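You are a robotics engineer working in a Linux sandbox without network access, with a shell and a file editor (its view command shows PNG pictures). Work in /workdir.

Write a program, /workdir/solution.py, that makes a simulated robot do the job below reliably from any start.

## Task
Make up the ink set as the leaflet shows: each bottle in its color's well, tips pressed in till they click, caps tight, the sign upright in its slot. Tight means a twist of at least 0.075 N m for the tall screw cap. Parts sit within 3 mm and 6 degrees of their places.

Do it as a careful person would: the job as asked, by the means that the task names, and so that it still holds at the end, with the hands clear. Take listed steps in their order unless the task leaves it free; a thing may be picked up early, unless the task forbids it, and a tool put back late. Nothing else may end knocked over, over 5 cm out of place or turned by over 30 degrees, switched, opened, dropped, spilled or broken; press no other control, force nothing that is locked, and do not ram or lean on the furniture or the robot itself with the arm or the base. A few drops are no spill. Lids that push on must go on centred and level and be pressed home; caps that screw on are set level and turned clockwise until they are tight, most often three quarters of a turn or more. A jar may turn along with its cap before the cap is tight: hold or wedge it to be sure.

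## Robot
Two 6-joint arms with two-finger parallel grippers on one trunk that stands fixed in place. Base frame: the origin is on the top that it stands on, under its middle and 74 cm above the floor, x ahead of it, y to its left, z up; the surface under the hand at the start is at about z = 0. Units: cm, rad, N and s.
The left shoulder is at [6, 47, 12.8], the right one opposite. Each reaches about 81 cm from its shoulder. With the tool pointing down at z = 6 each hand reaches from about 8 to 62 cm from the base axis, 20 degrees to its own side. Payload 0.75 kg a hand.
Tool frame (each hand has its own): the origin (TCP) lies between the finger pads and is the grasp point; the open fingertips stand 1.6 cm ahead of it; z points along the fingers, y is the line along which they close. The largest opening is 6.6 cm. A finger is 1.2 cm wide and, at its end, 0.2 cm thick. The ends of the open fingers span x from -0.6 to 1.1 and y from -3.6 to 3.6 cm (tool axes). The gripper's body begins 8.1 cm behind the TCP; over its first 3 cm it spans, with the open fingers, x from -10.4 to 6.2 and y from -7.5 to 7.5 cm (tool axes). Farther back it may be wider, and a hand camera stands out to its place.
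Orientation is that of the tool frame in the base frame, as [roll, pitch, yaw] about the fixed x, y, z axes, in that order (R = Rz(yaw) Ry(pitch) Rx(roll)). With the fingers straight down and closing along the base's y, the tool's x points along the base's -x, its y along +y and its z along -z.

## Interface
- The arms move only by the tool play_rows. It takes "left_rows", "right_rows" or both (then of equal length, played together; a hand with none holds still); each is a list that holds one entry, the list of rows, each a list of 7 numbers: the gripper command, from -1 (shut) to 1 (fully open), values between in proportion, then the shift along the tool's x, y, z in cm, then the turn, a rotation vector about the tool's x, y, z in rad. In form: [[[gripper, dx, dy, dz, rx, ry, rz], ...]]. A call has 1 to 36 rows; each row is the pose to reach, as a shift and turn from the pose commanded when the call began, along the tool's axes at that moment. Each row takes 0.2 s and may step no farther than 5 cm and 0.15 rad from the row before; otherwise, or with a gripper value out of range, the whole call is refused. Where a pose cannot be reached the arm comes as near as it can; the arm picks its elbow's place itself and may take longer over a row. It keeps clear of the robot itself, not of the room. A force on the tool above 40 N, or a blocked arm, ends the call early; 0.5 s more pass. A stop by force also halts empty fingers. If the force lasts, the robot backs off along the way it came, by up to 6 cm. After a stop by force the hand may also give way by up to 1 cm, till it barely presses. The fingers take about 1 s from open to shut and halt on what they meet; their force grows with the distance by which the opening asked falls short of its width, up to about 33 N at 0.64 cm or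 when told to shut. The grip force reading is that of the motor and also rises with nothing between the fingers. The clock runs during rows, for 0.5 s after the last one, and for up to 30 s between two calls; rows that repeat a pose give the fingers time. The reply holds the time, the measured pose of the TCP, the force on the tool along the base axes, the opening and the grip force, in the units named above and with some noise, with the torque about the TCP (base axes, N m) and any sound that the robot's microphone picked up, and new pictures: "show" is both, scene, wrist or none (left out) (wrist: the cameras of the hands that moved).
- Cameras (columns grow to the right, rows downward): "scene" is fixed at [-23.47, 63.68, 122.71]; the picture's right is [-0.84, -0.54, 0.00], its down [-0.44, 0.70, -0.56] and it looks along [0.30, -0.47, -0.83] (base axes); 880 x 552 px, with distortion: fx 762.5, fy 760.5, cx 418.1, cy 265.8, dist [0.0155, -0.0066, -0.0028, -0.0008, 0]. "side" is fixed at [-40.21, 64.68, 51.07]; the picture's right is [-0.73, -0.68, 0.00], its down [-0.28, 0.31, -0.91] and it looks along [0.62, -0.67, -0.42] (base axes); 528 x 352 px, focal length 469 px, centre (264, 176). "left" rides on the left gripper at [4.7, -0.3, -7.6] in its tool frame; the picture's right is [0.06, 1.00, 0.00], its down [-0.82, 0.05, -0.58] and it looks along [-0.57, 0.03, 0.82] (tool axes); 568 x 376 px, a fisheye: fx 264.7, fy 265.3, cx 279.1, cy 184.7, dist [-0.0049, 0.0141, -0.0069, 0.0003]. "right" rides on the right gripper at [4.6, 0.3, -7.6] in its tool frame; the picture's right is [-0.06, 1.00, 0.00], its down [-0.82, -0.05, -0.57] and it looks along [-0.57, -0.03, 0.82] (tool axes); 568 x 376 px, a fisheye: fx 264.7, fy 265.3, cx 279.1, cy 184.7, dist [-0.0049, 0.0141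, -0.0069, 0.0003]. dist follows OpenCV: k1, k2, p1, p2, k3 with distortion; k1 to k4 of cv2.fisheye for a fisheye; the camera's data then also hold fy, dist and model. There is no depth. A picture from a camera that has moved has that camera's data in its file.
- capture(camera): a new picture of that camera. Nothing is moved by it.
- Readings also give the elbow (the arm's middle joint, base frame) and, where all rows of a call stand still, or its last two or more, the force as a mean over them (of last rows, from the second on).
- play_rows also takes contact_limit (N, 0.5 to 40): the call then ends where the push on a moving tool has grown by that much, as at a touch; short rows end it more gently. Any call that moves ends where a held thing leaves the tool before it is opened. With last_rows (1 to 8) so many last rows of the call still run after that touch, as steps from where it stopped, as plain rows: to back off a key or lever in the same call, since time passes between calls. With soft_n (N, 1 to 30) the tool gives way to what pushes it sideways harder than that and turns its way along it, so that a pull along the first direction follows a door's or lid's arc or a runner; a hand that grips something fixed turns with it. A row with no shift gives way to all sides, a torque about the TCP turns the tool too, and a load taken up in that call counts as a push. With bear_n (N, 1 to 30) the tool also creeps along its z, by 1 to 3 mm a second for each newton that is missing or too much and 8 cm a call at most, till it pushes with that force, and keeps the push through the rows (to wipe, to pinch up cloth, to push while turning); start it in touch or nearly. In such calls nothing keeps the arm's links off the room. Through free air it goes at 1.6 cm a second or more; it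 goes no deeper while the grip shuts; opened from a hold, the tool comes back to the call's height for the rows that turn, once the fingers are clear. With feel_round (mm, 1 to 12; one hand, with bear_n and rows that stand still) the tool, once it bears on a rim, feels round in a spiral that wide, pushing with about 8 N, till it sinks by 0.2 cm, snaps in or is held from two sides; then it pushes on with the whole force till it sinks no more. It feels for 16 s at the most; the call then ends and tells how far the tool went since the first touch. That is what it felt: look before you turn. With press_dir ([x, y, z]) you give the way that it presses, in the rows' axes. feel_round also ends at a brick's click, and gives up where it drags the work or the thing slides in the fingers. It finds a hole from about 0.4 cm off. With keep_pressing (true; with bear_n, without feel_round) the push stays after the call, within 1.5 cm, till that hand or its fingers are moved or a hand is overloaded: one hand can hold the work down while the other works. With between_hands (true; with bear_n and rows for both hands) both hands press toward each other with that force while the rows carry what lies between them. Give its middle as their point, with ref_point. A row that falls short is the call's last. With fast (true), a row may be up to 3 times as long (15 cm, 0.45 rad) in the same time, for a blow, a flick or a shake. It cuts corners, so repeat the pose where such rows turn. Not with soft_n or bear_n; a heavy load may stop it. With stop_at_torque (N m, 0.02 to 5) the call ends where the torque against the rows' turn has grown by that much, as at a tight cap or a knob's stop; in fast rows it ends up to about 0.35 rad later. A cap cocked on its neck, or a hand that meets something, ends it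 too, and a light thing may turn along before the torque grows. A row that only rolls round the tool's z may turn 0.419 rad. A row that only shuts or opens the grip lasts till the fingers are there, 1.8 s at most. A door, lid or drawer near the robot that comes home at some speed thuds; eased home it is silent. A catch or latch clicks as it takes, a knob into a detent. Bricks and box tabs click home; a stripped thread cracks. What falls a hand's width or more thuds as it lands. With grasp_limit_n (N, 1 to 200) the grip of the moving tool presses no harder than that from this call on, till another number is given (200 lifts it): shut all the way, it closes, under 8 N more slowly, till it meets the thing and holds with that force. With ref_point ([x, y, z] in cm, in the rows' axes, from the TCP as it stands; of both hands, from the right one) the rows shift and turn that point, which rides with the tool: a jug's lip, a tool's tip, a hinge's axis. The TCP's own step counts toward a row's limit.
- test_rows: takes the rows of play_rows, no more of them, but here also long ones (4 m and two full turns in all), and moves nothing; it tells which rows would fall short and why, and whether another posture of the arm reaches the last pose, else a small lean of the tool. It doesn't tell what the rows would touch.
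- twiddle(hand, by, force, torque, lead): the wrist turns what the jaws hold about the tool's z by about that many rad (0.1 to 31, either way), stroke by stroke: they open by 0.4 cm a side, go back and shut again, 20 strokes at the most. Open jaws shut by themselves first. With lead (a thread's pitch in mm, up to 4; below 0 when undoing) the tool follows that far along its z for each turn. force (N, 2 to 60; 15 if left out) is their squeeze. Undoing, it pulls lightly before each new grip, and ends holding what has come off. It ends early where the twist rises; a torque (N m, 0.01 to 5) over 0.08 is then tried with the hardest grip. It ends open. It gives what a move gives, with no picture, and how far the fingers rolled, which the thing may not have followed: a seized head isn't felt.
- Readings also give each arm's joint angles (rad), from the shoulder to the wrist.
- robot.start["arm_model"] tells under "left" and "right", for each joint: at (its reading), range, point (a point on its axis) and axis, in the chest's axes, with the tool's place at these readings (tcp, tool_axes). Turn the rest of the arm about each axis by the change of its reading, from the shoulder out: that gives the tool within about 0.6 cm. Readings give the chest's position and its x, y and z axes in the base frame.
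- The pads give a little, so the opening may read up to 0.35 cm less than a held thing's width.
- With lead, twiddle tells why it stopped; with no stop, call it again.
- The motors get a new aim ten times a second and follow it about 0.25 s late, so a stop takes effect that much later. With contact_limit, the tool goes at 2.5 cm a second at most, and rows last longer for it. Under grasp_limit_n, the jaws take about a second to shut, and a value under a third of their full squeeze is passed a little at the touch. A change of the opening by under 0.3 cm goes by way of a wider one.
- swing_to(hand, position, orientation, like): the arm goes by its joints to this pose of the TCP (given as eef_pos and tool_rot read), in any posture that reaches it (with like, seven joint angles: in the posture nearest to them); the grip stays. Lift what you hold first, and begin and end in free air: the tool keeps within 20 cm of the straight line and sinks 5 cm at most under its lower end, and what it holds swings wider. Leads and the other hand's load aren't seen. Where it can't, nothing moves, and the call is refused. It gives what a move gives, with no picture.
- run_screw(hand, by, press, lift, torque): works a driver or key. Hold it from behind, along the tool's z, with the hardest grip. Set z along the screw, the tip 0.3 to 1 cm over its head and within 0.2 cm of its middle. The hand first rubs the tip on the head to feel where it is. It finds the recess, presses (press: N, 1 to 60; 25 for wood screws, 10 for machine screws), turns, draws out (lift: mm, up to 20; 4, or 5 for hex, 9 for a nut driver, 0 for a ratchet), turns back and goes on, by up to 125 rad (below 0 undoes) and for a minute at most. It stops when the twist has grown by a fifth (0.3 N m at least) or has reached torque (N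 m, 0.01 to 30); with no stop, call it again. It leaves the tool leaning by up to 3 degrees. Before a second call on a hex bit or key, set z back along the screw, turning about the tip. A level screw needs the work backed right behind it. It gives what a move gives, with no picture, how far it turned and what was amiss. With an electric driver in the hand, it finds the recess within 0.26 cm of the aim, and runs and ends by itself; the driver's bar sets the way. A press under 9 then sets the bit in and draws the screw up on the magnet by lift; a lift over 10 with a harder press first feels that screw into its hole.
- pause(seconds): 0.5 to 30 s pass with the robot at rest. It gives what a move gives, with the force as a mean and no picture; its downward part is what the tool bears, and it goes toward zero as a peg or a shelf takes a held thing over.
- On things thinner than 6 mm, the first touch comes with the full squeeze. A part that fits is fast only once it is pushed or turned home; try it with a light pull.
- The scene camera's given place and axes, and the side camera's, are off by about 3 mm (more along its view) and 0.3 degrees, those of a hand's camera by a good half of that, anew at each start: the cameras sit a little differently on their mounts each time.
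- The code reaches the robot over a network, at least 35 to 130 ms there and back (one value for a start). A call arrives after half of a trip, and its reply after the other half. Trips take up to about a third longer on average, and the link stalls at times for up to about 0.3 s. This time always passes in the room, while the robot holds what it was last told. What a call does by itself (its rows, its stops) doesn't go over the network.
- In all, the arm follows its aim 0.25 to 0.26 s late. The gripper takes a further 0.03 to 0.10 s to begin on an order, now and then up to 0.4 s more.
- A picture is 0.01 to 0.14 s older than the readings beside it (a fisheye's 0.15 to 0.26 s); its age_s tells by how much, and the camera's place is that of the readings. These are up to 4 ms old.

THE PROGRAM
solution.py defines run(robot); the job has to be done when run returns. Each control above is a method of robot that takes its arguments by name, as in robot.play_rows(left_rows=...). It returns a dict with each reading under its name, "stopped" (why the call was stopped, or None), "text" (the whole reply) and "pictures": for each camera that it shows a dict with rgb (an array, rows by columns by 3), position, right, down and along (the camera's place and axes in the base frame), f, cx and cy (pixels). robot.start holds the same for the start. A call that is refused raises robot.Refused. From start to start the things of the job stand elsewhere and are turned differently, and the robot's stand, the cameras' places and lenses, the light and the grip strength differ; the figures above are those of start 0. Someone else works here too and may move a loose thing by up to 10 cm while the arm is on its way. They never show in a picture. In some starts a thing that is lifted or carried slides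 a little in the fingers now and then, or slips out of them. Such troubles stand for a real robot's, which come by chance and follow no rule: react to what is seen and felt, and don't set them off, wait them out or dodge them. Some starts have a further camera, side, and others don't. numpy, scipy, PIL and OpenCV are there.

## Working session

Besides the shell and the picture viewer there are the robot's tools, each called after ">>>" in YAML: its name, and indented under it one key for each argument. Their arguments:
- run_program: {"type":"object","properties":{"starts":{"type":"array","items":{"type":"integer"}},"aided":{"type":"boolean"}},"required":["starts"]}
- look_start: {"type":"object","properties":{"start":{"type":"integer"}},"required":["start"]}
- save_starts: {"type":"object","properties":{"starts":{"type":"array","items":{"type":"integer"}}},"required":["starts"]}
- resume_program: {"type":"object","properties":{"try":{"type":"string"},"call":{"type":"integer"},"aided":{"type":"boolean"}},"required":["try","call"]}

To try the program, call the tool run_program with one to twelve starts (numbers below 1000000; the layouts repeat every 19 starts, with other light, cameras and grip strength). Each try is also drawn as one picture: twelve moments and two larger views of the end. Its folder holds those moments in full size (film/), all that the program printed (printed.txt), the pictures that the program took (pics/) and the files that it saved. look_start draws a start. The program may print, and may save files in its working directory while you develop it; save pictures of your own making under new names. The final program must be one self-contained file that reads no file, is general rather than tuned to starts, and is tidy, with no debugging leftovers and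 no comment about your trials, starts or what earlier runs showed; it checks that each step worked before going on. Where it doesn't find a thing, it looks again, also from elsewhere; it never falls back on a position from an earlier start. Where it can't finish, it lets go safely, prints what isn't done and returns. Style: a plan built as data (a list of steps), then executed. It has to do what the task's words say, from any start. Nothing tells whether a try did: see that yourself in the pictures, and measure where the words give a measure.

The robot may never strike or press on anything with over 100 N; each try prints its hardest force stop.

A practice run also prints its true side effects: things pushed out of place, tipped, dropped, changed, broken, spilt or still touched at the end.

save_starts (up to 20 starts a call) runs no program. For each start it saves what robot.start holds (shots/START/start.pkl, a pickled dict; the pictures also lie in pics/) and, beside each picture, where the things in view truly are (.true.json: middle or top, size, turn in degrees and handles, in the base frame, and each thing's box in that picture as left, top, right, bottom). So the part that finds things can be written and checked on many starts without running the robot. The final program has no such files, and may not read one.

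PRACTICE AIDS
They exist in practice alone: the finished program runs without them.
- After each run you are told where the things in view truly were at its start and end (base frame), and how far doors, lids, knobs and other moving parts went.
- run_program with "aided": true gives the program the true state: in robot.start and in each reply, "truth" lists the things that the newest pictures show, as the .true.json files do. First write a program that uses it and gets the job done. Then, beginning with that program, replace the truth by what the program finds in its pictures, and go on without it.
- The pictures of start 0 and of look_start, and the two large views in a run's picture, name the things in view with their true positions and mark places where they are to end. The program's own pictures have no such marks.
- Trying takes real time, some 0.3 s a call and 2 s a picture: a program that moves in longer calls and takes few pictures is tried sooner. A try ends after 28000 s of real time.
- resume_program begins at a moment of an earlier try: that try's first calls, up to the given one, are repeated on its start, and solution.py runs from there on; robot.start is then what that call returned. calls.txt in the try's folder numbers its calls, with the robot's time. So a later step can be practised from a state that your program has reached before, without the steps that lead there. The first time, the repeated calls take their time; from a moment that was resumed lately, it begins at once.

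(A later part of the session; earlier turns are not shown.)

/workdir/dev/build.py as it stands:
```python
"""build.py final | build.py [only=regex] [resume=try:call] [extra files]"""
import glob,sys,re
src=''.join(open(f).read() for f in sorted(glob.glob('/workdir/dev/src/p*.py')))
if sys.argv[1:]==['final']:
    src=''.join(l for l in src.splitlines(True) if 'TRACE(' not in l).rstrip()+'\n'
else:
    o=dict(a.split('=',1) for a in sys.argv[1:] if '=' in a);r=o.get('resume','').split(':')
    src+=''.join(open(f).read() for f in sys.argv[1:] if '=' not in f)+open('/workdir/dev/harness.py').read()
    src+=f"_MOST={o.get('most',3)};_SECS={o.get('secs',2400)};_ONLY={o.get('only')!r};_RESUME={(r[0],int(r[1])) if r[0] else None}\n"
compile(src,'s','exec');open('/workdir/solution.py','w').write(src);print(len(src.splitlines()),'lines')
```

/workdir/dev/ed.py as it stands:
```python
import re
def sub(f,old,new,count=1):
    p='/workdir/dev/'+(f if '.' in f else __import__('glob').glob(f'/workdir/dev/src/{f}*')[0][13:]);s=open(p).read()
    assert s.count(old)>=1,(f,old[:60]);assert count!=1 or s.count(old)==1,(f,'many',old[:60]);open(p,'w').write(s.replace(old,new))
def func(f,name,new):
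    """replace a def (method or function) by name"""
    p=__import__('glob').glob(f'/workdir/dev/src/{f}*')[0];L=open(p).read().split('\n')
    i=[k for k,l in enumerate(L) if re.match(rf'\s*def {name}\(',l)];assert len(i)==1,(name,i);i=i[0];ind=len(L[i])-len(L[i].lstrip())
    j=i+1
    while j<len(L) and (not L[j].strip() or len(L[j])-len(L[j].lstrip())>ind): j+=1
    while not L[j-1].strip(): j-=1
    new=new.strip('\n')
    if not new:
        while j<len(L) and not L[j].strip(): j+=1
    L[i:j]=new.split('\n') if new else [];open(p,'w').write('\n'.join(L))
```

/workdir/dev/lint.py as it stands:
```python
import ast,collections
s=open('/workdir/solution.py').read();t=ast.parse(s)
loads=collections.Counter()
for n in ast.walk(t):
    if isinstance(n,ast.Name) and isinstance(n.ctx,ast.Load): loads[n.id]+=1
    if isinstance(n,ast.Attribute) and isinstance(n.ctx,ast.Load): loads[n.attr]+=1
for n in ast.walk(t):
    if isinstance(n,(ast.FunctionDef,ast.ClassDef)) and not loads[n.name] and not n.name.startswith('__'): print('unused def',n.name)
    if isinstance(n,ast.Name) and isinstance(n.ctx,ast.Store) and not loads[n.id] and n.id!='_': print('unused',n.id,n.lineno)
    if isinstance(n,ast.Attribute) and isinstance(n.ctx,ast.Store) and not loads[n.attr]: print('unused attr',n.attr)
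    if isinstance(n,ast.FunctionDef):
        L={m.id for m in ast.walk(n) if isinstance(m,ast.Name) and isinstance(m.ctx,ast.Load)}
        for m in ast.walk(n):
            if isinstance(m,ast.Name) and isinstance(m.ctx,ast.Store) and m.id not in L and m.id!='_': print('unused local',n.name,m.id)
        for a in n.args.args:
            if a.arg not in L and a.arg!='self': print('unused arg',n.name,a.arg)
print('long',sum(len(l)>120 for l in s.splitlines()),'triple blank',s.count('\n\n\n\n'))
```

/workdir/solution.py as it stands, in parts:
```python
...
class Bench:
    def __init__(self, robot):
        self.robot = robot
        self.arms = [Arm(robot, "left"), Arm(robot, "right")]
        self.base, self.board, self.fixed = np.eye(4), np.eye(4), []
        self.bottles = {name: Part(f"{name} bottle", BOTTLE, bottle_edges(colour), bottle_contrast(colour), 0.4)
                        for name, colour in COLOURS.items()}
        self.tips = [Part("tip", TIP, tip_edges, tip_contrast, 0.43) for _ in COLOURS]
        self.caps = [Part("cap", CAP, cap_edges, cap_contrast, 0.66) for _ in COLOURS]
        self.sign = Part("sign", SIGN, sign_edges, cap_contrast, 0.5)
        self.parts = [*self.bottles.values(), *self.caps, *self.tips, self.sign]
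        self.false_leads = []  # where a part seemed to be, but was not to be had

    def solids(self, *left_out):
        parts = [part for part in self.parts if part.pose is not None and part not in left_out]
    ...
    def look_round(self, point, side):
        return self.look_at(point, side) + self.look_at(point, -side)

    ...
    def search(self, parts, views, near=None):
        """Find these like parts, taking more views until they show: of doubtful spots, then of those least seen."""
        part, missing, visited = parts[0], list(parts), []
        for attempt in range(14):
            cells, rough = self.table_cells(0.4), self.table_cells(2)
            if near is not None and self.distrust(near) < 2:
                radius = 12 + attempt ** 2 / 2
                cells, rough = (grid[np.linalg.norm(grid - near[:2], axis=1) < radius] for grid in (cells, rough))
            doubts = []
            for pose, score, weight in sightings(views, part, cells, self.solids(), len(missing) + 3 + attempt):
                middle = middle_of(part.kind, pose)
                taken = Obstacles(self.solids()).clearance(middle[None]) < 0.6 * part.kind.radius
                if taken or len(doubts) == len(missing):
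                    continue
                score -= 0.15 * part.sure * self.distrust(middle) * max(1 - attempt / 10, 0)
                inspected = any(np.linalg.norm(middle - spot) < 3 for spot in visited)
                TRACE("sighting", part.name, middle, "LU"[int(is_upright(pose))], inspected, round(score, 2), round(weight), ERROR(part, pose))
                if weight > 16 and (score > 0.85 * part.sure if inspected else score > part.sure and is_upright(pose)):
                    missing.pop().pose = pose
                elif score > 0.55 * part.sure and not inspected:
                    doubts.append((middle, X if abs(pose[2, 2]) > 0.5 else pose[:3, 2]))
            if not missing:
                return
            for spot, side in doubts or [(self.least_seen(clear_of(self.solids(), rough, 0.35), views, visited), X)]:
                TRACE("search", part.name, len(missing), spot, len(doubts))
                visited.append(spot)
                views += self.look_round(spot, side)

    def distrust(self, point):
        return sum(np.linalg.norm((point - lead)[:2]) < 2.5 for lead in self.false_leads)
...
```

```bash
cd /workdir/dev; W=130 ./tr $(ls ../runs | tail -1) 0 900 | grep -E "STEP|PICK|PULL|closed|confirm|LOWERED|TWISTED|TROUBLE|BLOCK|!" | head -40
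```

```text
[35 2200s] STEP yellow cap tight cpu 10
[41 2208s] TROUBLE the cap cannot be gripped as it seems to lie 
[44 2212s] STEP yellow cap tight cpu 12
[51 2224s] PULL cap right 4.591407448119587 [0.35 -0.15 -0.92] [12. -28.1 2.45]
[53 2231s] confirm cap 0.61 18 [-2.54 -1.07 0.1 -0. -0. -0.2] err[-0.8 -1.9 0.6] tilt 90/89 
[55 2233s] confirm cap 0.45 20 [-0.82 -0.58 0.01 -0. 0. 1.16] err[-1.6 -2.1 0.6] tilt 90/89 
[58 2237s] closed cap 2.39
[67 2254s] TROUBLE the cap had to be pulled out of a corner 
[70 2257s] STEP yellow cap tight cpu 14
[78 2280s] PICK cap right tilt -38 cost 3.73 [11.63 -26.27 2.47] L -> [-3.4 -7. 8.72] U
[81 2292s] confirm cap 0.7 15 [0.27 -0.21 0.18 -0. -0. 0.3] err[-0.2 0.2 0.9] tilt 90/89 
[83 2294s] confirm cap 0.63 20 [-0.13 0.35 0.13 -0. 0. -0.3] err[-0.2 0.5 1.1] tilt 90/89 
[86 2298s] closed cap 2.39
[103 2330s] LOWERED cap [-0.02 -0.04 0.] [-2.74 -1.91 1.77 -0.28 1.25 0.16]
[108 2337s] confirm cap 0.62 16 [-1.23 0.01 0.03 0. 0. -0.] err[-2.4 1. 0.2] tilt 0/0 
[110 2340s] confirm cap 0.73 20 [0.51 -0.16 0.18 0. 0. -0.02] err[-1.5 0.6 0.4] tilt 0/0 
[114 2344s] closed cap 2.37
[116 2352s] TWISTED False 4.94 [-3.37 -6.97 11.59]
[121 2360s] closed cap 2.39
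[123 2368s] TWISTED False 9.88 [-3.33 -6.98 11.38]
[127 2374s] closed cap 2.38
[129 2380s] ! play_rows {'stopped': 'stopped in row 19 (right hand): the torque grew by the amount asked; the commanded pose is no
[130 2381s] ! play_rows {'stopped': 'stopped in row 5 (right hand): the torque grew by the amount asked; the commanded pose is now
[130 2381s] TWISTED True 12.68 [-3.32 -6.93 11.3]
[133 2385s] STEP hands clear cpu 20
```

```bash
cd /workdir/runs; ls -l --time-style=+%H:%M 057_*/film.png | awk '{print $6}' | tr '\n' ' '; uptime; ps aux --sort=-%cpu | head -5 | cut -c1-150; df -h /workdir | tail -1; free -g | head -2; cd /workdir/dev; cat > e41.py <<'EOF'
from ed import *
sub('p7','''        self.false_leads = []  # where a part seemed to be, but was not to be had
''','''        self.false_leads = []  # where a part seemed to be, but was not to be had
        self.patience = 14  # rounds of looking in a search; fewer once the table has been combed in vain
''')
sub('p7','for attempt in range(14):','for attempt in range(self.patience):')
sub('p7','''                views += self.look_round(spot, side)
''','''                views += self.look_round(spot, side)
        self.patience = max(self.patience // 2, 4)
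''')
EOF
python e41.py; python build.py final; python lint.py; cp ../solution.py final_061.py; cp -r src src_061; diff final_057.py final_061.py; cd /tmp/x_start1 && python /workdir/solution.py; python -c "
import random;random.seed(61);print([19*random.randrange(100,50000)+r for r in (0,10,1,2,3,4,7,8,9,18)])"
```

```text
00:00 00:00 00:00 00:00 00:00 00:00 00:00 00:00 00:00 00:00  00:12:22 up 21:00,  0 users,  load average: 0.00, 0.01, 0.00
USER       PID %CPU %MEM    VSZ   RSS TTY      STAT START   TIME COMMAND
root         1  0.5  0.3  67664 14580 ?        S<Ll Dec23   6:49 /process_api --firecracker-init --addr 0.0.0.0:2024 --max-ws-buffer-size 32768 --bloc
root     14326  0.2  0.0      0     0 ?        I    Dec23   0:03 [kdamond.0]
root        43  0.0  0.0      0     0 ?        SN   Dec23   0:16 [khugepaged]
/dev/vda        252G   20G   62G  25% /
               total        used        free      shared  buff/cache   available
Mem:               3           0           3           0           0           3
1932 lines
unused def run
unused attempts_used 872
unused attempts_used 878
long 0 triple blank 0
205c205
< IN_NECK = Seating(0.7, 0.06, 16, 0.35, 0.45, 1, [HOVER] + [0.3] * 4)
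---
> IN_NECK = Seating(0.7, 0.06, 16, 0.35, 0.45, 1, [HOVER, 0.3, 0.3])
1280a1281
>         self.patience = 14  # rounds of looking in a search; fewer once the table has been combed in vain
1468c1469
<         for attempt in range(14):
---
>         for attempt in range(self.patience):
1489a1491
>         self.patience = max(self.patience // 2, 4)
1642a1645,1646
>             if part.kind is TIP and 0 < short < seating.depth + 0.4:
>                 return  # it sticks in the neck, and has to be pressed home from above
1686a1691,1717
>     def slanting_move(self, part):
>         """A move to a free spot with the fingers aslant over a lying part, and how far they have to open for it."""
>         planner = GripPlanner(self.arms, part, self.solids(part), self.setbacks)
>         targets = [lying(part.kind, *spot, yaw) for spot in self.free_spots(part)[:3] for yaw in ANY_TURN[::2]]
>         for angle in (0.35, -0.35, 0.7, -0.7):
>             planner.jaws = 2 * (part.kind.radius + abs(np.sin(angle))) / np.cos(angle) + 1.2
>             askew = shift(*part.middle) @ turn(Z * angle) @ shift(*-part.middle) @ part.pose
>             move = cheapest(planner.move(askew, target, np.pi) for target in targets)
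>             if move:
>                 return move, planner.jaws
>         raise NoGrip(f"there is no room to grip the {part.name}")
> 
>     def pull_out(self, part):
>         """Take a lying part out of a corner, however it comes between the fingers."""
>         move, part.jaws = self.slanting_move(part)
>         arm, tool = move.arm, move.source @ move.grip
>         self.last_grip = arm, arm.reach(tool)
>         self.reach_round(arm, part, inverse(part.pose) @ tool)
>         arm.set_jaws(0)
>         arm.part, arm.held, arm.gripped = part, inverse(move.grip), inverse(move.grip)
>         self.taken_from = inverse(self.board) @ move.source
>         arm.rise(2)
>         self.travel(arm, arm.lifted(arm.reach(move.target @ move.grip), 2))
>         arm.settle(raised(move.target, 0.1) @ move.grip, part.kind.pad, 0.4)
>         self.let_go(arm, part, move.target)
>         self.lose(part, "had to be pulled out of a corner")
> 
1698a1730,1732
>         if self.distrust(spare[0].middle) and not is_upright(spare[0].pose):
>             with contextlib.suppress(NoGrip):
>                 self.pull_out(spare[0])
[617614, 228162, 695078, 271816, 401112, 367141, 401553, 865021, 36413, 607277]
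```

>>> run_program:
  starts: [617614,228162,695078,271816,401112,367141,401553,865021,36413,607277]

```text
start 617614: the program ran to its end; ended at 1730 s after 932 calls; force stops 0; side effects: none; picture: runs/061_start617614/film.png
truly, at the start (base frame, cm): square red bottle middle [6.7, 27.1, 1.4], turned -142.0 degrees; square orange bottle middle [32.2, 17.0, 4.3], turned 25.0 degrees; square yellow bottle middle [14.8, 12.3, 4.3], turned 62.0 degrees; square green bottle middle [41.6, 13.0, 4.3], turned -118.0 degrees; square blue bottle middle [32.1, 34.8, 3.1], turned 109.0 degrees; square purple bottle middle [18.7, 5.6, 4.3], turned -162.0 degrees; rainbow sign middle [43.7, 0.0, 7.5], turned -90.0 degrees; dropper tip middle [52.5, -30.7, 0.7], turned -84.0 degrees; tall screw cap middle [27.8, -35.2, 1.2], turned 179.0 degrees; dropper tip middle [38.4, -26.9, 2.8], turned 88.0 degrees; tall screw cap middle [15.2, 0.4, 3.3], turned 111.0 degrees; dropper tip middle [16.3, -13.9, 2.8], turned -81.0 degrees; tall screw cap middle [17.8, -35.1, 1.2], turned 11.0 degrees; dropper tip middle [13.7, 7.8, 2.8], turned 30.0 degrees; tall screw cap middle [43.8, -14.2, 3.3], turned -12.0 degrees; dropper tip middle [41.9, -34.3, 1.6], turned -55.0 degrees
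truly, at the end (base frame, cm): square red bottle middle [25.7, 7.1, 6.3], turned 179.0 degrees; square orange bottle middle [25.8, 0.1, 6.3], turned -1.0 degrees; square yellow bottle middle [25.9, -6.9, 6.3], turned 90.0 degrees; square green bottle middle [32.5, 7.2, 6.3], turned 179.0 degrees; square blue bottle middle [32.6, 0.2, 6.3], turned 89.0 degrees; square purple bottle middle [32.7, -6.8, 6.3], turned -91.0 degrees; rainbow sign middle [36.8, 0.2, 9.5], turned -89.0 degrees; tall screw cap middle [25.9, -6.9, 10.3], turned 72.0 degrees; dropper tip middle [25.8, 0.1, 10.3], turned 109.0 degrees; tall screw cap middle [32.5, 7.2, 10.3], turned 132.0 degrees; dropper tip middle [32.6, 0.2, 10.3], turned -152.0 degrees; tall screw cap middle [32.7, -6.8, 10.3], turned -133.0 degrees; tall screw cap middle [25.7, 7.1, 10.3], turned 8.0 degrees; dropper tip middle [25.9, -6.9, 10.3], turned -31.0 degrees; tall screw cap middle [32.6, 0.2, 10.3], turned -12.0 degrees; dropper tip middle [25.7, 7.1, 10.3], turned 83.0 degrees

start 228162: the program ran to its end; ended at 1620 s after 874 calls; force stops 0; side effects: none; picture: runs/061_start228162/film.png
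truly, at the start (base frame, cm): square red bottle middle [43.7, 40.8, 3.1], turned -115.0 degrees; square orange bottle middle [21.0, -9.6, 4.3], turned -93.0 degrees; square yellow bottle middle [33.1, 29.4, 4.3], turned 32.0 degrees; square green bottle middle [34.2, 34.6, 4.3], turned -85.0 degrees; square blue bottle middle [20.1, 19.6, 4.3], turned 116.0 degrees; square purple bottle middle [14.8, 30.1, 4.3], turned 134.0 degrees; rainbow sign middle [43.7, 5.0, 7.5], turned -90.0 degrees; dropper tip middle [8.6, 12.8, 1.6], turned 29.0 degrees; tall screw cap middle [47.9, -29.6, 1.2], turned -157.0 degrees; dropper tip middle [14.3, 7.6, 2.8], turned 51.0 degrees; tall screw cap middle [26.6, -14.3, 3.3], turned 103.0 degrees; dropper tip middle [15.2, 1.4, 2.8], turned -9.0 degrees; tall screw cap middle [50.5, -22.8, 1.2], turned -94.0 degrees; dropper tip middle [21.7, -31.3, 1.6], turned 72.0 degrees; tall screw cap middle [39.5, -23.1, 3.3], turned 86.0 degrees; dropper tip middle [45.9, -15.0, 2.8], turned 82.0 degrees
truly, at the end (base frame, cm): square red bottle middle [26.0, 12.0, 6.3], turned 178.0 degrees; square orange bottle middle [26.0, 5.0, 6.3], turned -92.0 degrees; square yellow bottle middle [26.0, -2.1, 6.3], turned 0.0 degrees; square green bottle middle [32.8, 12.0, 6.3], turned -91.0 degrees; square blue bottle middle [32.8, 5.0, 6.3], turned 88.0 degrees; square purple bottle middle [32.8, -2.0, 6.3], turned -91.0 degrees; rainbow sign middle [36.9, 5.0, 9.5], turned -90.0 degrees; tall screw cap middle [26.0, -2.1, 10.3], turned -122.0 degrees; tall screw cap middle [26.0, 12.0, 10.3], turned 170.0 degrees; tall screw cap middle [26.0, 5.0, 10.3], turned 19.0 degrees; tall screw cap middle [32.8, -2.0, 10.3], turned 106.0 degrees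; tall screw cap middle [32.8, 12.0, 10.3], turned -124.0 degrees; tall screw cap middle [32.8, 5.0, 10.3], turned 97.0 degrees

start 695078: the program ran to its end; ended at 1511 s after 856 calls; force stops 0; side effects: none; picture: runs/061_start695078/film.png
truly, at the start (base frame, cm): square red bottle middle [33.2, 15.9, 4.3], turned 170.0 degrees; square orange bottle middle [44.4, 9.5, 4.3], turned -19.0 degrees; square yellow bottle middle [21.4, 9.0, 4.3], turned -119.0 degrees; square green bottle middle [32.8, 29.3, 3.1], turned -123.0 degrees; square blue bottle middle [46.0, 30.8, 1.4], turned 174.0 degrees; square purple bottle middle [12.0, 17.2, 1.4], turned 73.0 degrees; rainbow sign middle [48.7, -5.0, 7.5], turned -90.0 degrees; dropper tip middle [27.3, -33.4, 2.8], turned 166.0 degrees; tall screw cap middle [22.1, -7.0, 3.3], turned 83.0 degrees; dropper tip middle [51.1, -24.9, 2.8], turned -91.0 degrees; tall screw cap middle [13.6, -26.1, 2.1], turned -79.0 degrees; dropper tip middle [32.1, -32.2, 2.8], turned 150.0 degrees; tall screw cap middle [50.1, -29.7, 3.3], turned -47.0 degrees; dropper tip middle [20.4, -19.8, 2.8], turned 160.0 degrees; tall screw cap middle [31.8, -21.5, 3.3], turned 10.0 degrees; dropper tip middle [45.7, -41.2, 0.7], turned -180.0 degrees
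truly, at the end (base frame, cm): square red bottle middle [31.0, 2.0, 6.3], turned 88.0 degrees; square orange bottle middle [31.0, -5.0, 6.3], turned -91.0 degrees; square yellow bottle middle [31.0, -12.0, 6.3], turned -92.0 degrees; square green bottle middle [37.8, 2.0, 6.3], turned 178.0 degrees; square blue bottle middle [37.8, -5.0, 6.3], turned -92.0 degrees; square purple bottle middle [37.8, -12.0, 6.3], turned -91.0 degrees; rainbow sign middle [42.0, -5.1, 9.5], turned -90.0 degrees; tall screw cap middle [37.8, 2.0, 10.3], turned 59.0 degrees; tall screw cap middle [37.8, -5.0, 10.3], turned -79.0 degrees; tall screw cap middle [37.8, -12.0, 10.3], turned -68.0 degrees; tall screw cap middle [31.0, 2.0, 10.3], turned 56.0 degrees; tall screw cap middle [31.0, -12.0, 10.3], turned 111.0 degrees; dropper tip middle [37.8, 2.0, 10.3], turned -49.0 degrees; tall screw cap middle [31.0, -5.0, 10.3], turned -76.0 degrees

start 271816: the program ran to its end; ended at 1717 s after 918 calls; force stops 0; side effects: none; picture: runs/061_start271816/film.png
truly, at the start (base frame, cm): square red bottle middle [30.8, 22.0, 4.3], turned 106.0 degrees; square orange bottle middle [5.9, 26.2, 3.1], turned -32.0 degrees; square yellow bottle middle [19.4, 39.2, 3.1], turned 119.0 degrees; square green bottle middle [12.9, 31.6, 4.3], turned -64.0 degrees; square blue bottle middle [27.4, 36.1, 4.3], turned 90.0 degrees; square purple bottle middle [31.4, 40.7, 3.1], turned -156.0 degrees; rainbow sign middle [38.7, 5.0, 7.5], turned -90.0 degrees; dropper tip middle [36.4, -7.5, 2.8], turned 88.0 degrees; tall screw cap middle [19.5, -29.8, 1.2], turned -2.0 degrees; dropper tip middle [35.6, -28.2, 1.6], turned -105.0 degrees; tall screw cap middle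 [45.5, -19.7, 1.2], turned 80.0 degrees; dropper tip middle [4.0, -25.7, 0.8], turned 91.0 degrees; tall screw cap middle [35.1, -14.8, 3.3], turned -41.0 degrees; dropper tip middle [10.2, 5.6, 2.8], turned -17.0 degrees; tall screw cap middle [5.3, -18.8, 2.1], turned -75.0 degrees; dropper tip middle [13.1, -5.2, 2.8], turned -145.0 degrees
truly, at the end (base frame, cm): square red bottle middle [21.0, 12.1, 6.3], turned 89.0 degrees; square orange bottle middle [21.0, 5.0, 6.3], turned -2.0 degrees; square yellow bottle middle [20.9, -2.0, 6.3], turned 0.0 degrees; square green bottle middle [27.8, 12.0, 6.3], turned -92.0 degrees; square blue bottle middle [27.8, 5.0, 6.3], turned -2.0 degrees; square purple bottle middle [27.8, -2.0, 6.3], turned 89.0 degrees; rainbow sign middle [32.0, 5.0, 9.5], turned -90.0 degrees; dropper tip middle [27.8, 5.0, 10.3], turned 109.0 degrees; tall screw cap middle [27.8, -2.0, 10.3], turned 111.0 degrees; tall screw cap middle [21.0, 5.0, 10.3], turned -96.0 degrees; tall screw cap middle [27.8, 12.0, 10.3], turned -67.0 degrees; dropper tip middle [27.8, 12.0, 10.3], turned 47.0 degrees; tall screw cap middle [27.8, 5.0, 10.3], turned -77.0 degrees; dropper tip middle [21.0, 12.0, 10.3], turned 168.0 degrees; tall screw cap middle [20.9, -2.0, 10.3], turned 152.0 degrees; dropper tip middle [21.0, 5.0, 10.3], turned -20.0 degrees

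start 401112: the program ran to its end; ended at 2238 s after 1011 calls; force stops 0; side effects: none; picture: runs/061_start401112/film.png
truly, at the start (base frame, cm): square red bottle middle [47.5, 13.9, 4.3], turned 2.0 degrees; square orange bottle middle [25.9, 40.1, 3.1], turned 180.0 degrees; square yellow bottle middle [43.4, 35.9, 4.3], turned 9.0 degrees; square green bottle middle [57.3, 38.1, 1.4], turned 3.0 degrees; square blue bottle middle [41.7, 26.5, 4.3], turned 71.0 degrees; square purple bottle middle [36.7, 41.2, 1.4], turned -177.0 degrees; rainbow sign middle [48.7, 5.0, 7.5], turned -90.0 degrees; dropper tip middle [18.4, -12.3, 2.8], turned -174.0 degrees; tall screw cap middle [32.3, -15.5, 3.3], turned 120.0 degrees; dropper tip middle [53.0, -22.2, 1.6], turned 127.0 degrees; tall screw cap middle [49.2, -2.5, 3.3], turned -25.0 degrees; dropper tip middle [16.7, -28.7, 1.6], turned -148.0 degrees; tall screw cap middle [32.9, -31.6, 2.1], turned 39.0 degrees; dropper tip middle [20.3, 8.5, 2.8], turned -169.0 degrees; tall screw cap middle [40.2, -9.0, 3.3], turned 103.0 degrees; dropper tip middle [20.7, -28.1, 1.6], turned 58.0 degrees
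truly, at the end (base frame, cm): square red bottle middle [30.9, 12.1, 6.3], turned 0.0 degrees; square orange bottle middle [30.9, 5.0, 6.3], turned 89.0 degrees; square yellow bottle middle [30.8, -1.9, 6.3], turned -90.0 degrees; square green bottle middle [37.7, 12.0, 6.3], turned -2.0 degrees; square blue bottle middle [37.7, 5.0, 6.3], turned -1.0 degrees; square purple bottle middle [37.7, -2.0, 6.3], turned 90.0 degrees; rainbow sign middle [41.9, 5.0, 9.5], turned -90.0 degrees; dropper tip middle [37.7, 12.0, 10.3], turned -157.0 degrees; tall screw cap middle [30.9, 12.1, 10.3], turned 179.0 degrees; dropper tip middle [37.7, 5.1, 10.3], turned -165.0 degrees; tall screw cap middle [37.7, 5.0, 10.3], turned -4.0 degrees; dropper tip middle [37.7, -2.0, 10.3], turned 9.0 degrees; tall screw cap middle [32.9, -31.6, 2.1], turned 39.0 degrees; dropper tip middle [40.5, 4.0, 4.0], turned -180.0 degrees; tall screw cap middle [37.7, 12.0, 10.3], turned 31.0 degrees; dropper tip middle [30.9, 5.0, 10.3], turned -164.0 degrees
green tip clicked in: the tip has not clicked
yellow tip clicked in: the tip was hemmed in
yellow tip clicked in: the tip cannot be gripped as it seems to lie
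yellow tip clicked in: no tip is to be found
yellow tip clicked in: no tip is to be found
Not done: yellow tip clicked in
Not done: yellow cap tight

start 367141: the program ran to its end; ended at 1413 s after 853 calls; force stops 0; side effects: none; picture: runs/061_start367141/film.png
truly, at the start (base frame, cm): square red bottle middle [21.0, 9.9, 4.3], turned -4.0 degrees; square orange bottle middle [46.2, 13.0, 4.3], turned -145.0 degrees; square yellow bottle middle [29.8, 15.0, 4.3], turned -109.0 degrees; square green bottle middle [21.2, 1.1, 4.3], turned -33.0 degrees; square blue bottle middle [24.7, 29.9, 3.1], turned -66.0 degrees; square purple bottle middle [36.3, 18.1, 4.3], turned -134.0 degrees; rainbow sign middle [48.7, -5.0, 7.5], turned -90.0 degrees; dropper tip middle [15.9, -36.8, 1.6], turned 62.0 degrees; tall screw cap middle [19.2, -13.7, 3.3], turned 149.0 degrees; dropper tip middle [49.7, -31.2, 2.8], turned -1.0 degrees; tall screw cap middle [44.0, -42.6, 2.1], turned 84.0 degrees; dropper tip middle [21.1, -7.8, 2.8], turned -51.0 degrees; tall screw cap middle [14.4, -21.9, 1.2], turned -89.0 degrees; dropper tip middle [20.0, -4.6, 2.8], turned -95.0 degrees; tall screw cap middle [16.7, -27.8, 2.1], turned -32.0 degrees; dropper tip middle [39.0, -34.8, 2.8], turned -90.0 degrees
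truly, at the end (base frame, cm): square red bottle middle [30.9, 2.4, 6.3], turned -1.0 degrees; square orange bottle middle [30.9, -4.6, 6.3], turned 178.0 degrees; square yellow bottle middle [30.9, -11.6, 6.3], turned -92.0 degrees; square green bottle middle [37.7, 2.4, 6.3], turned -91.0 degrees; square blue bottle middle [37.7, -4.6, 6.3], turned 88.0 degrees; square purple bottle middle [37.6, -11.7, 6.3], turned -90.0 degrees; rainbow sign middle [41.9, -4.6, 9.5], turned -90.0 degrees; tall screw cap middle [37.7, 2.4, 10.3], turned 171.0 degrees; dropper tip middle [30.9, -4.6, 10.3], turned 65.0 degrees; tall screw cap middle [30.9, -11.6, 10.3], turned 127.0 degrees; dropper tip middle [30.9, 2.4, 10.3], turned -52.0 degrees; tall screw cap middle [37.7, -4.6, 10.3], turned -176.0 degrees; dropper tip middle [37.7, 2.4, 10.3], turned -74.0 degrees; tall screw cap middle [30.9, -4.6, 10.3], turned -34.0 degrees; dropper tip middle [37.6, -11.7, 10.3], turned -67.0 degrees; tall screw cap middle [30.9, 2.4, 10.3], turned 93.0 degrees

start 401553: the program ran to its end; ended at 2049 s after 933 calls; force stops 0; side effects: none; picture: runs/061_start401553/film.png
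truly, at the start (base frame, cm): square red bottle middle [9.8, 22.5, 4.3], turned 90.0 degrees; square orange bottle middle [13.7, -7.6, 4.3], turned 5.0 degrees; square yellow bottle middle [29.2, 18.3, 4.3], turned 46.0 degrees; square green bottle middle [11.5, 17.7, 4.3], turned 36.0 degrees; square blue bottle middle [41.6, 26.3, 4.3], turned 158.0 degrees; square purple bottle middle [10.5, 28.5, 4.3], turned 55.0 degrees; rainbow sign middle [38.7, 0.0, 7.5], turned -90.0 degrees; dropper tip middle [42.9, -27.6, 1.6], turned -166.0 degrees; tall screw cap middle [35.1, -36.6, 2.1], turned 161.0 degrees; dropper tip middle [18.7, -36.4, 1.6], turned 14.0 degrees; tall screw cap middle [15.4, -17.5, 3.3], turned -107.0 degrees; dropper tip middle [3.4, -29.1, 0.7], turned 16.0 degrees; tall screw cap middle [21.1, -30.9, 3.3], turned -175.0 degrees; dropper tip middle [9.2, -19.0, 2.8], turned 13.0 degrees; tall screw cap middle [4.3, -20.9, 2.1], turned -96.0 degrees; dropper tip middle [10.9, 5.1, 2.8], turned 10.0 degrees
truly, at the end (base frame, cm): square red bottle middle [21.0, 6.9, 6.3], turned 89.0 degrees; square orange bottle middle [21.1, -0.1, 6.3], turned 89.0 degrees; square yellow bottle middle [21.1, -7.1, 6.3], turned -1.0 degrees; square green bottle middle [27.8, 6.9, 6.3], turned -2.0 degrees; square blue bottle middle [27.6, -0.1, 6.4], turned -180.0 degrees; square purple bottle middle [27.9, -7.1, 6.3], turned 180.0 degrees; rainbow sign middle [34.0, -0.1, 5.8], turned -90.0 degrees; dropper tip middle [21.1, -7.1, 10.3], turned 107.0 degrees; tall screw cap middle [27.9, -7.1, 10.3], turned -155.0 degrees; dropper tip middle [27.9, -7.1, 10.3], turned 36.0 degrees; tall screw cap middle [21.0, 6.9, 10.3], turned -154.0 degrees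; dropper tip middle [21.1, -0.1, 10.3], turned 158.0 degrees; tall screw cap middle [21.1, -0.1, 10.3], turned 177.0 degrees; tall screw cap middle [27.3, -0.1, 10.4], turned -140.0 degrees; tall screw cap middle [21.1, -7.1, 10.3], turned 11.0 degrees; dropper tip middle [21.0, 6.9, 10.3], turned -76.0 degrees
sign in its slot: the left arm was stopped on its way
sign in its slot: the sign is not to be found
sign in its slot: the sign is not to be found
Not done: sign in its slot

start 865021: the program ran to its end; ended at 1576 s after 893 calls; force stops 0; side effects: none; picture: runs/061_start865021/film.png
truly, at the start (base frame, cm): square red bottle middle [36.4, 14.7, 4.3], turned 8.0 degrees; square orange bottle middle [31.3, 34.6, 3.1], turned 18.0 degrees; square yellow bottle middle [35.7, 27.1, 4.3], turned 73.0 degrees; square green bottle middle [43.4, 27.6, 4.3], turned -150.0 degrees; square blue bottle middle [23.7, 10.7, 4.3], turned -5.0 degrees; square purple bottle middle [47.6, 36.1, 3.1], turned 37.0 degrees; rainbow sign middle [48.7, 0.0, 7.5], turned -90.0 degrees; dropper tip middle [50.5, -6.9, 2.8], turned -164.0 degrees; tall screw cap middle [27.7, -29.3, 3.3], turned 54.0 degrees; dropper tip middle [15.6, -28.5, 1.6], turned -177.0 degrees; tall screw cap middle [39.0, -35.0, 2.1], turned -178.0 degrees; dropper tip middle [34.1, -28.0, 2.8], turned -109.0 degrees; tall screw cap middle [23.3, -25.7, 3.3], turned 6.0 degrees; dropper tip middle [24.3, -35.0, 1.6], turned 149.0 degrees; tall screw cap middle [18.9, -33.0, 2.1], turned -71.0 degrees; dropper tip middle [35.4, -23.8, 2.8], turned 131.0 degrees
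truly, at the end (base frame, cm): square red bottle middle [31.0, 7.1, 6.3], turned -2.0 degrees; square orange bottle middle [30.9, 0.2, 6.3], turned -91.0 degrees; square yellow bottle middle [30.9, -6.8, 6.3], turned -2.0 degrees; square green bottle middle [37.8, 7.1, 6.3], turned 179.0 degrees; square blue bottle middle [37.8, 0.1, 6.3], turned -91.0 degrees; square purple bottle middle [37.7, -6.9, 6.3], turned -92.0 degrees; rainbow sign middle [42.0, 0.1, 9.5], turned -90.0 degrees; tall screw cap middle [30.9, 0.2, 10.3], turned 76.0 degrees; tall screw cap middle [30.9, -6.8, 10.3], turned -153.0 degrees; tall screw cap middle [37.8, 0.1, 10.3], turned -41.0 degrees; tall screw cap middle [37.7, -6.9, 10.3], turned -68.0 degrees; tall screw cap middle [31.0, 7.1, 10.3], turned -162.0 degrees; tall screw cap middle [37.8, 7.1, 10.3], turned -27.0 degrees
yellow cap tight: the cap is not as it was
sign in its slot: the sign leans

start 36413: the program ran to its end; ended at 1466 s after 856 calls; force stops 0; side effects: none; picture: runs/061_start36413/film.png
truly, at the start (base frame, cm): square red bottle middle [14.3, 25.5, 4.3], turned -105.0 degrees; square orange bottle middle [16.1, 19.9, 4.3], turned -122.0 degrees; square yellow bottle middle [14.7, 10.9, 4.3], turned 162.0 degrees; square green bottle middle [17.3, 2.7, 4.3], turned -6.0 degrees; square blue bottle middle [21.6, 26.7, 4.3], turned 175.0 degrees; square purple bottle middle [35.9, 34.4, 3.1], turned -178.0 degrees; rainbow sign middle [43.7, 0.0, 7.5], turned -90.0 degrees; dropper tip middle [13.9, -29.8, 2.8], turned 129.0 degrees; tall screw cap middle [17.9, -34.5, 2.1], turned 128.0 degrees; dropper tip middle [25.8, -13.2, 2.8], turned -96.0 degrees; tall screw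 cap middle [29.2, -33.9, 2.1], turned 43.0 degrees; dropper tip middle [45.1, -33.9, 1.6], turned 156.0 degrees; tall screw cap middle [40.5, -36.4, 2.1], turned 23.0 degrees; dropper tip middle [15.1, -20.6, 2.8], turned -88.0 degrees; tall screw cap middle [26.0, -25.9, 3.3], turned 167.0 degrees; dropper tip middle [34.0, -36.2, 0.7], turned 2.0 degrees
truly, at the end (base frame, cm): square red bottle middle [26.0, 7.1, 6.3], turned -92.0 degrees; square orange bottle middle [26.0, 0.1, 6.3], turned -180.0 degrees; square yellow bottle middle [26.0, -6.9, 6.3], turned 178.0 degrees; square green bottle middle [32.8, 7.1, 6.3], turned -2.0 degrees; square blue bottle middle [32.8, 0.1, 6.3], turned 179.0 degrees; square purple bottle middle [32.8, -6.9, 6.3], turned 89.0 degrees; rainbow sign middle [37.0, 0.1, 9.5], turned -90.0 degrees; dropper tip middle [32.8, 0.1, 10.3], turned -97.0 degrees; tall screw cap middle [32.8, 7.1, 10.3], turned -166.0 degrees; tall screw cap middle [32.8, -6.9, 10.3], turned 87.0 degrees; dropper tip middle [26.0, 0.1, 10.3], turned 157.0 degrees; tall screw cap middle [26.0, -6.9, 10.3], turned 65.0 degrees; dropper tip middle [26.0, 7.1, 10.3], turned -157.0 degrees; tall screw cap middle [26.0, 0.1, 10.3], turned 169.0 degrees; dropper tip middle [32.8, -6.9, 10.3], turned -70.0 degrees; tall screw cap middle [26.0, 7.1, 10.3], turned 30.0 degrees
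purple tip clicked in: the tip has slid in the fingers
yellow tip clicked in: the tip was hemmed in

start 607277: the program ran to its end; ended at 1816 s after 974 calls; force stops 0; side effects: none; picture: runs/061_start607277/film.png
truly, at the start (base frame, cm): square red bottle middle [9.0, 28.6, 1.4], turned 170.0 degrees; square orange bottle middle [21.3, 36.3, 1.4], turned -99.0 degrees; square yellow bottle middle [6.9, 14.1, 1.4], turned -3.0 degrees; square green bottle middle [20.2, 18.1, 4.3], turned -30.0 degrees; square blue bottle middle [26.1, 34.6, 3.1], turned 164.0 degrees; square purple bottle middle [33.1, 23.3, 4.3], turned -54.0 degrees; rainbow sign middle [43.7, 0.0, 7.5], turned -90.0 degrees; dropper tip middle [40.3, -17.7, 2.8], turned -18.0 degrees; tall screw cap middle [50.3, -29.6, 1.2], turned 90.0 degrees; dropper tip middle [15.9, 6.6, 2.8], turned 35.0 degrees; tall screw cap middle [15.6, -33.9, 2.1], turned 42.0 degrees; dropper tip middle [32.5, -29.7, 2.8], turned -59.0 degrees; tall screw cap middle [43.5, -29.8, 3.3], turned -20.0 degrees; dropper tip middle [44.1, -20.8, 2.8], turned -115.0 degrees; tall screw cap middle [15.8, -9.9, 3.3], turned 95.0 degrees; dropper tip middle [16.5, -1.4, 2.8], turned -30.0 degrees
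truly, at the end (base frame, cm): square red bottle middle [25.9, 7.2, 6.3], turned 178.0 degrees; square orange bottle middle [25.8, 0.2, 6.3], turned -2.0 degrees; square yellow bottle middle [25.8, -6.8, 6.3], turned -2.0 degrees; square green bottle middle [32.7, 7.2, 6.3], turned -91.0 degrees; square blue bottle middle [32.6, 0.2, 6.3], turned 89.0 degrees; square purple bottle middle [32.6, -6.8, 6.3], turned -92.0 degrees; rainbow sign middle [36.8, 0.2, 9.5], turned -90.0 degrees; dropper tip middle [32.6, 0.2, 10.3], turned 2.0 degrees; tall screw cap middle [32.6, 0.2, 10.3], turned 177.0 degrees; dropper tip middle [32.7, 7.2, 10.3], turned 56.0 degrees; tall screw cap middle [32.6, -6.8, 10.3], turned 41.0 degrees; dropper tip middle [25.8, -6.8, 10.3], turned -62.0 degrees; tall screw cap middle [25.8, 0.2, 10.3], turned 23.0 degrees; dropper tip middle [25.8, 0.2, 10.3], turned -95.0 degrees; tall screw cap middle [32.7, 7.2, 10.3], turned 94.0 degrees; dropper tip middle [25.9, 7.2, 10.3], turned 15.0 degrees
sign in its slot: the sign leans
```

```bash
cd /workdir; cmp solution.py dev/final_061.py && echo same; cat runs/061_start401112/printed.txt | tail -20; echo ----; cat runs/061_start401553/printed.txt | tail -20; wc -l solution.py; nproc; uptime
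```

```text
same
green tip clicked in: the tip has not clicked
yellow tip clicked in: the tip was hemmed in
yellow tip clicked in: the tip cannot be gripped as it seems to lie
yellow tip clicked in: no tip is to be found
yellow tip clicked in: no tip is to be found
Not done: yellow tip clicked in
Not done: yellow cap tight
----
sign in its slot: the left arm was stopped on its way
sign in its slot: the sign is not to be found
sign in its slot: the sign is not to be found
Not done: sign in its slot
1932 solution.py
2
 01:19:25 up 22:07,  0 users,  load average: 0.01, 0.09, 0.39
```

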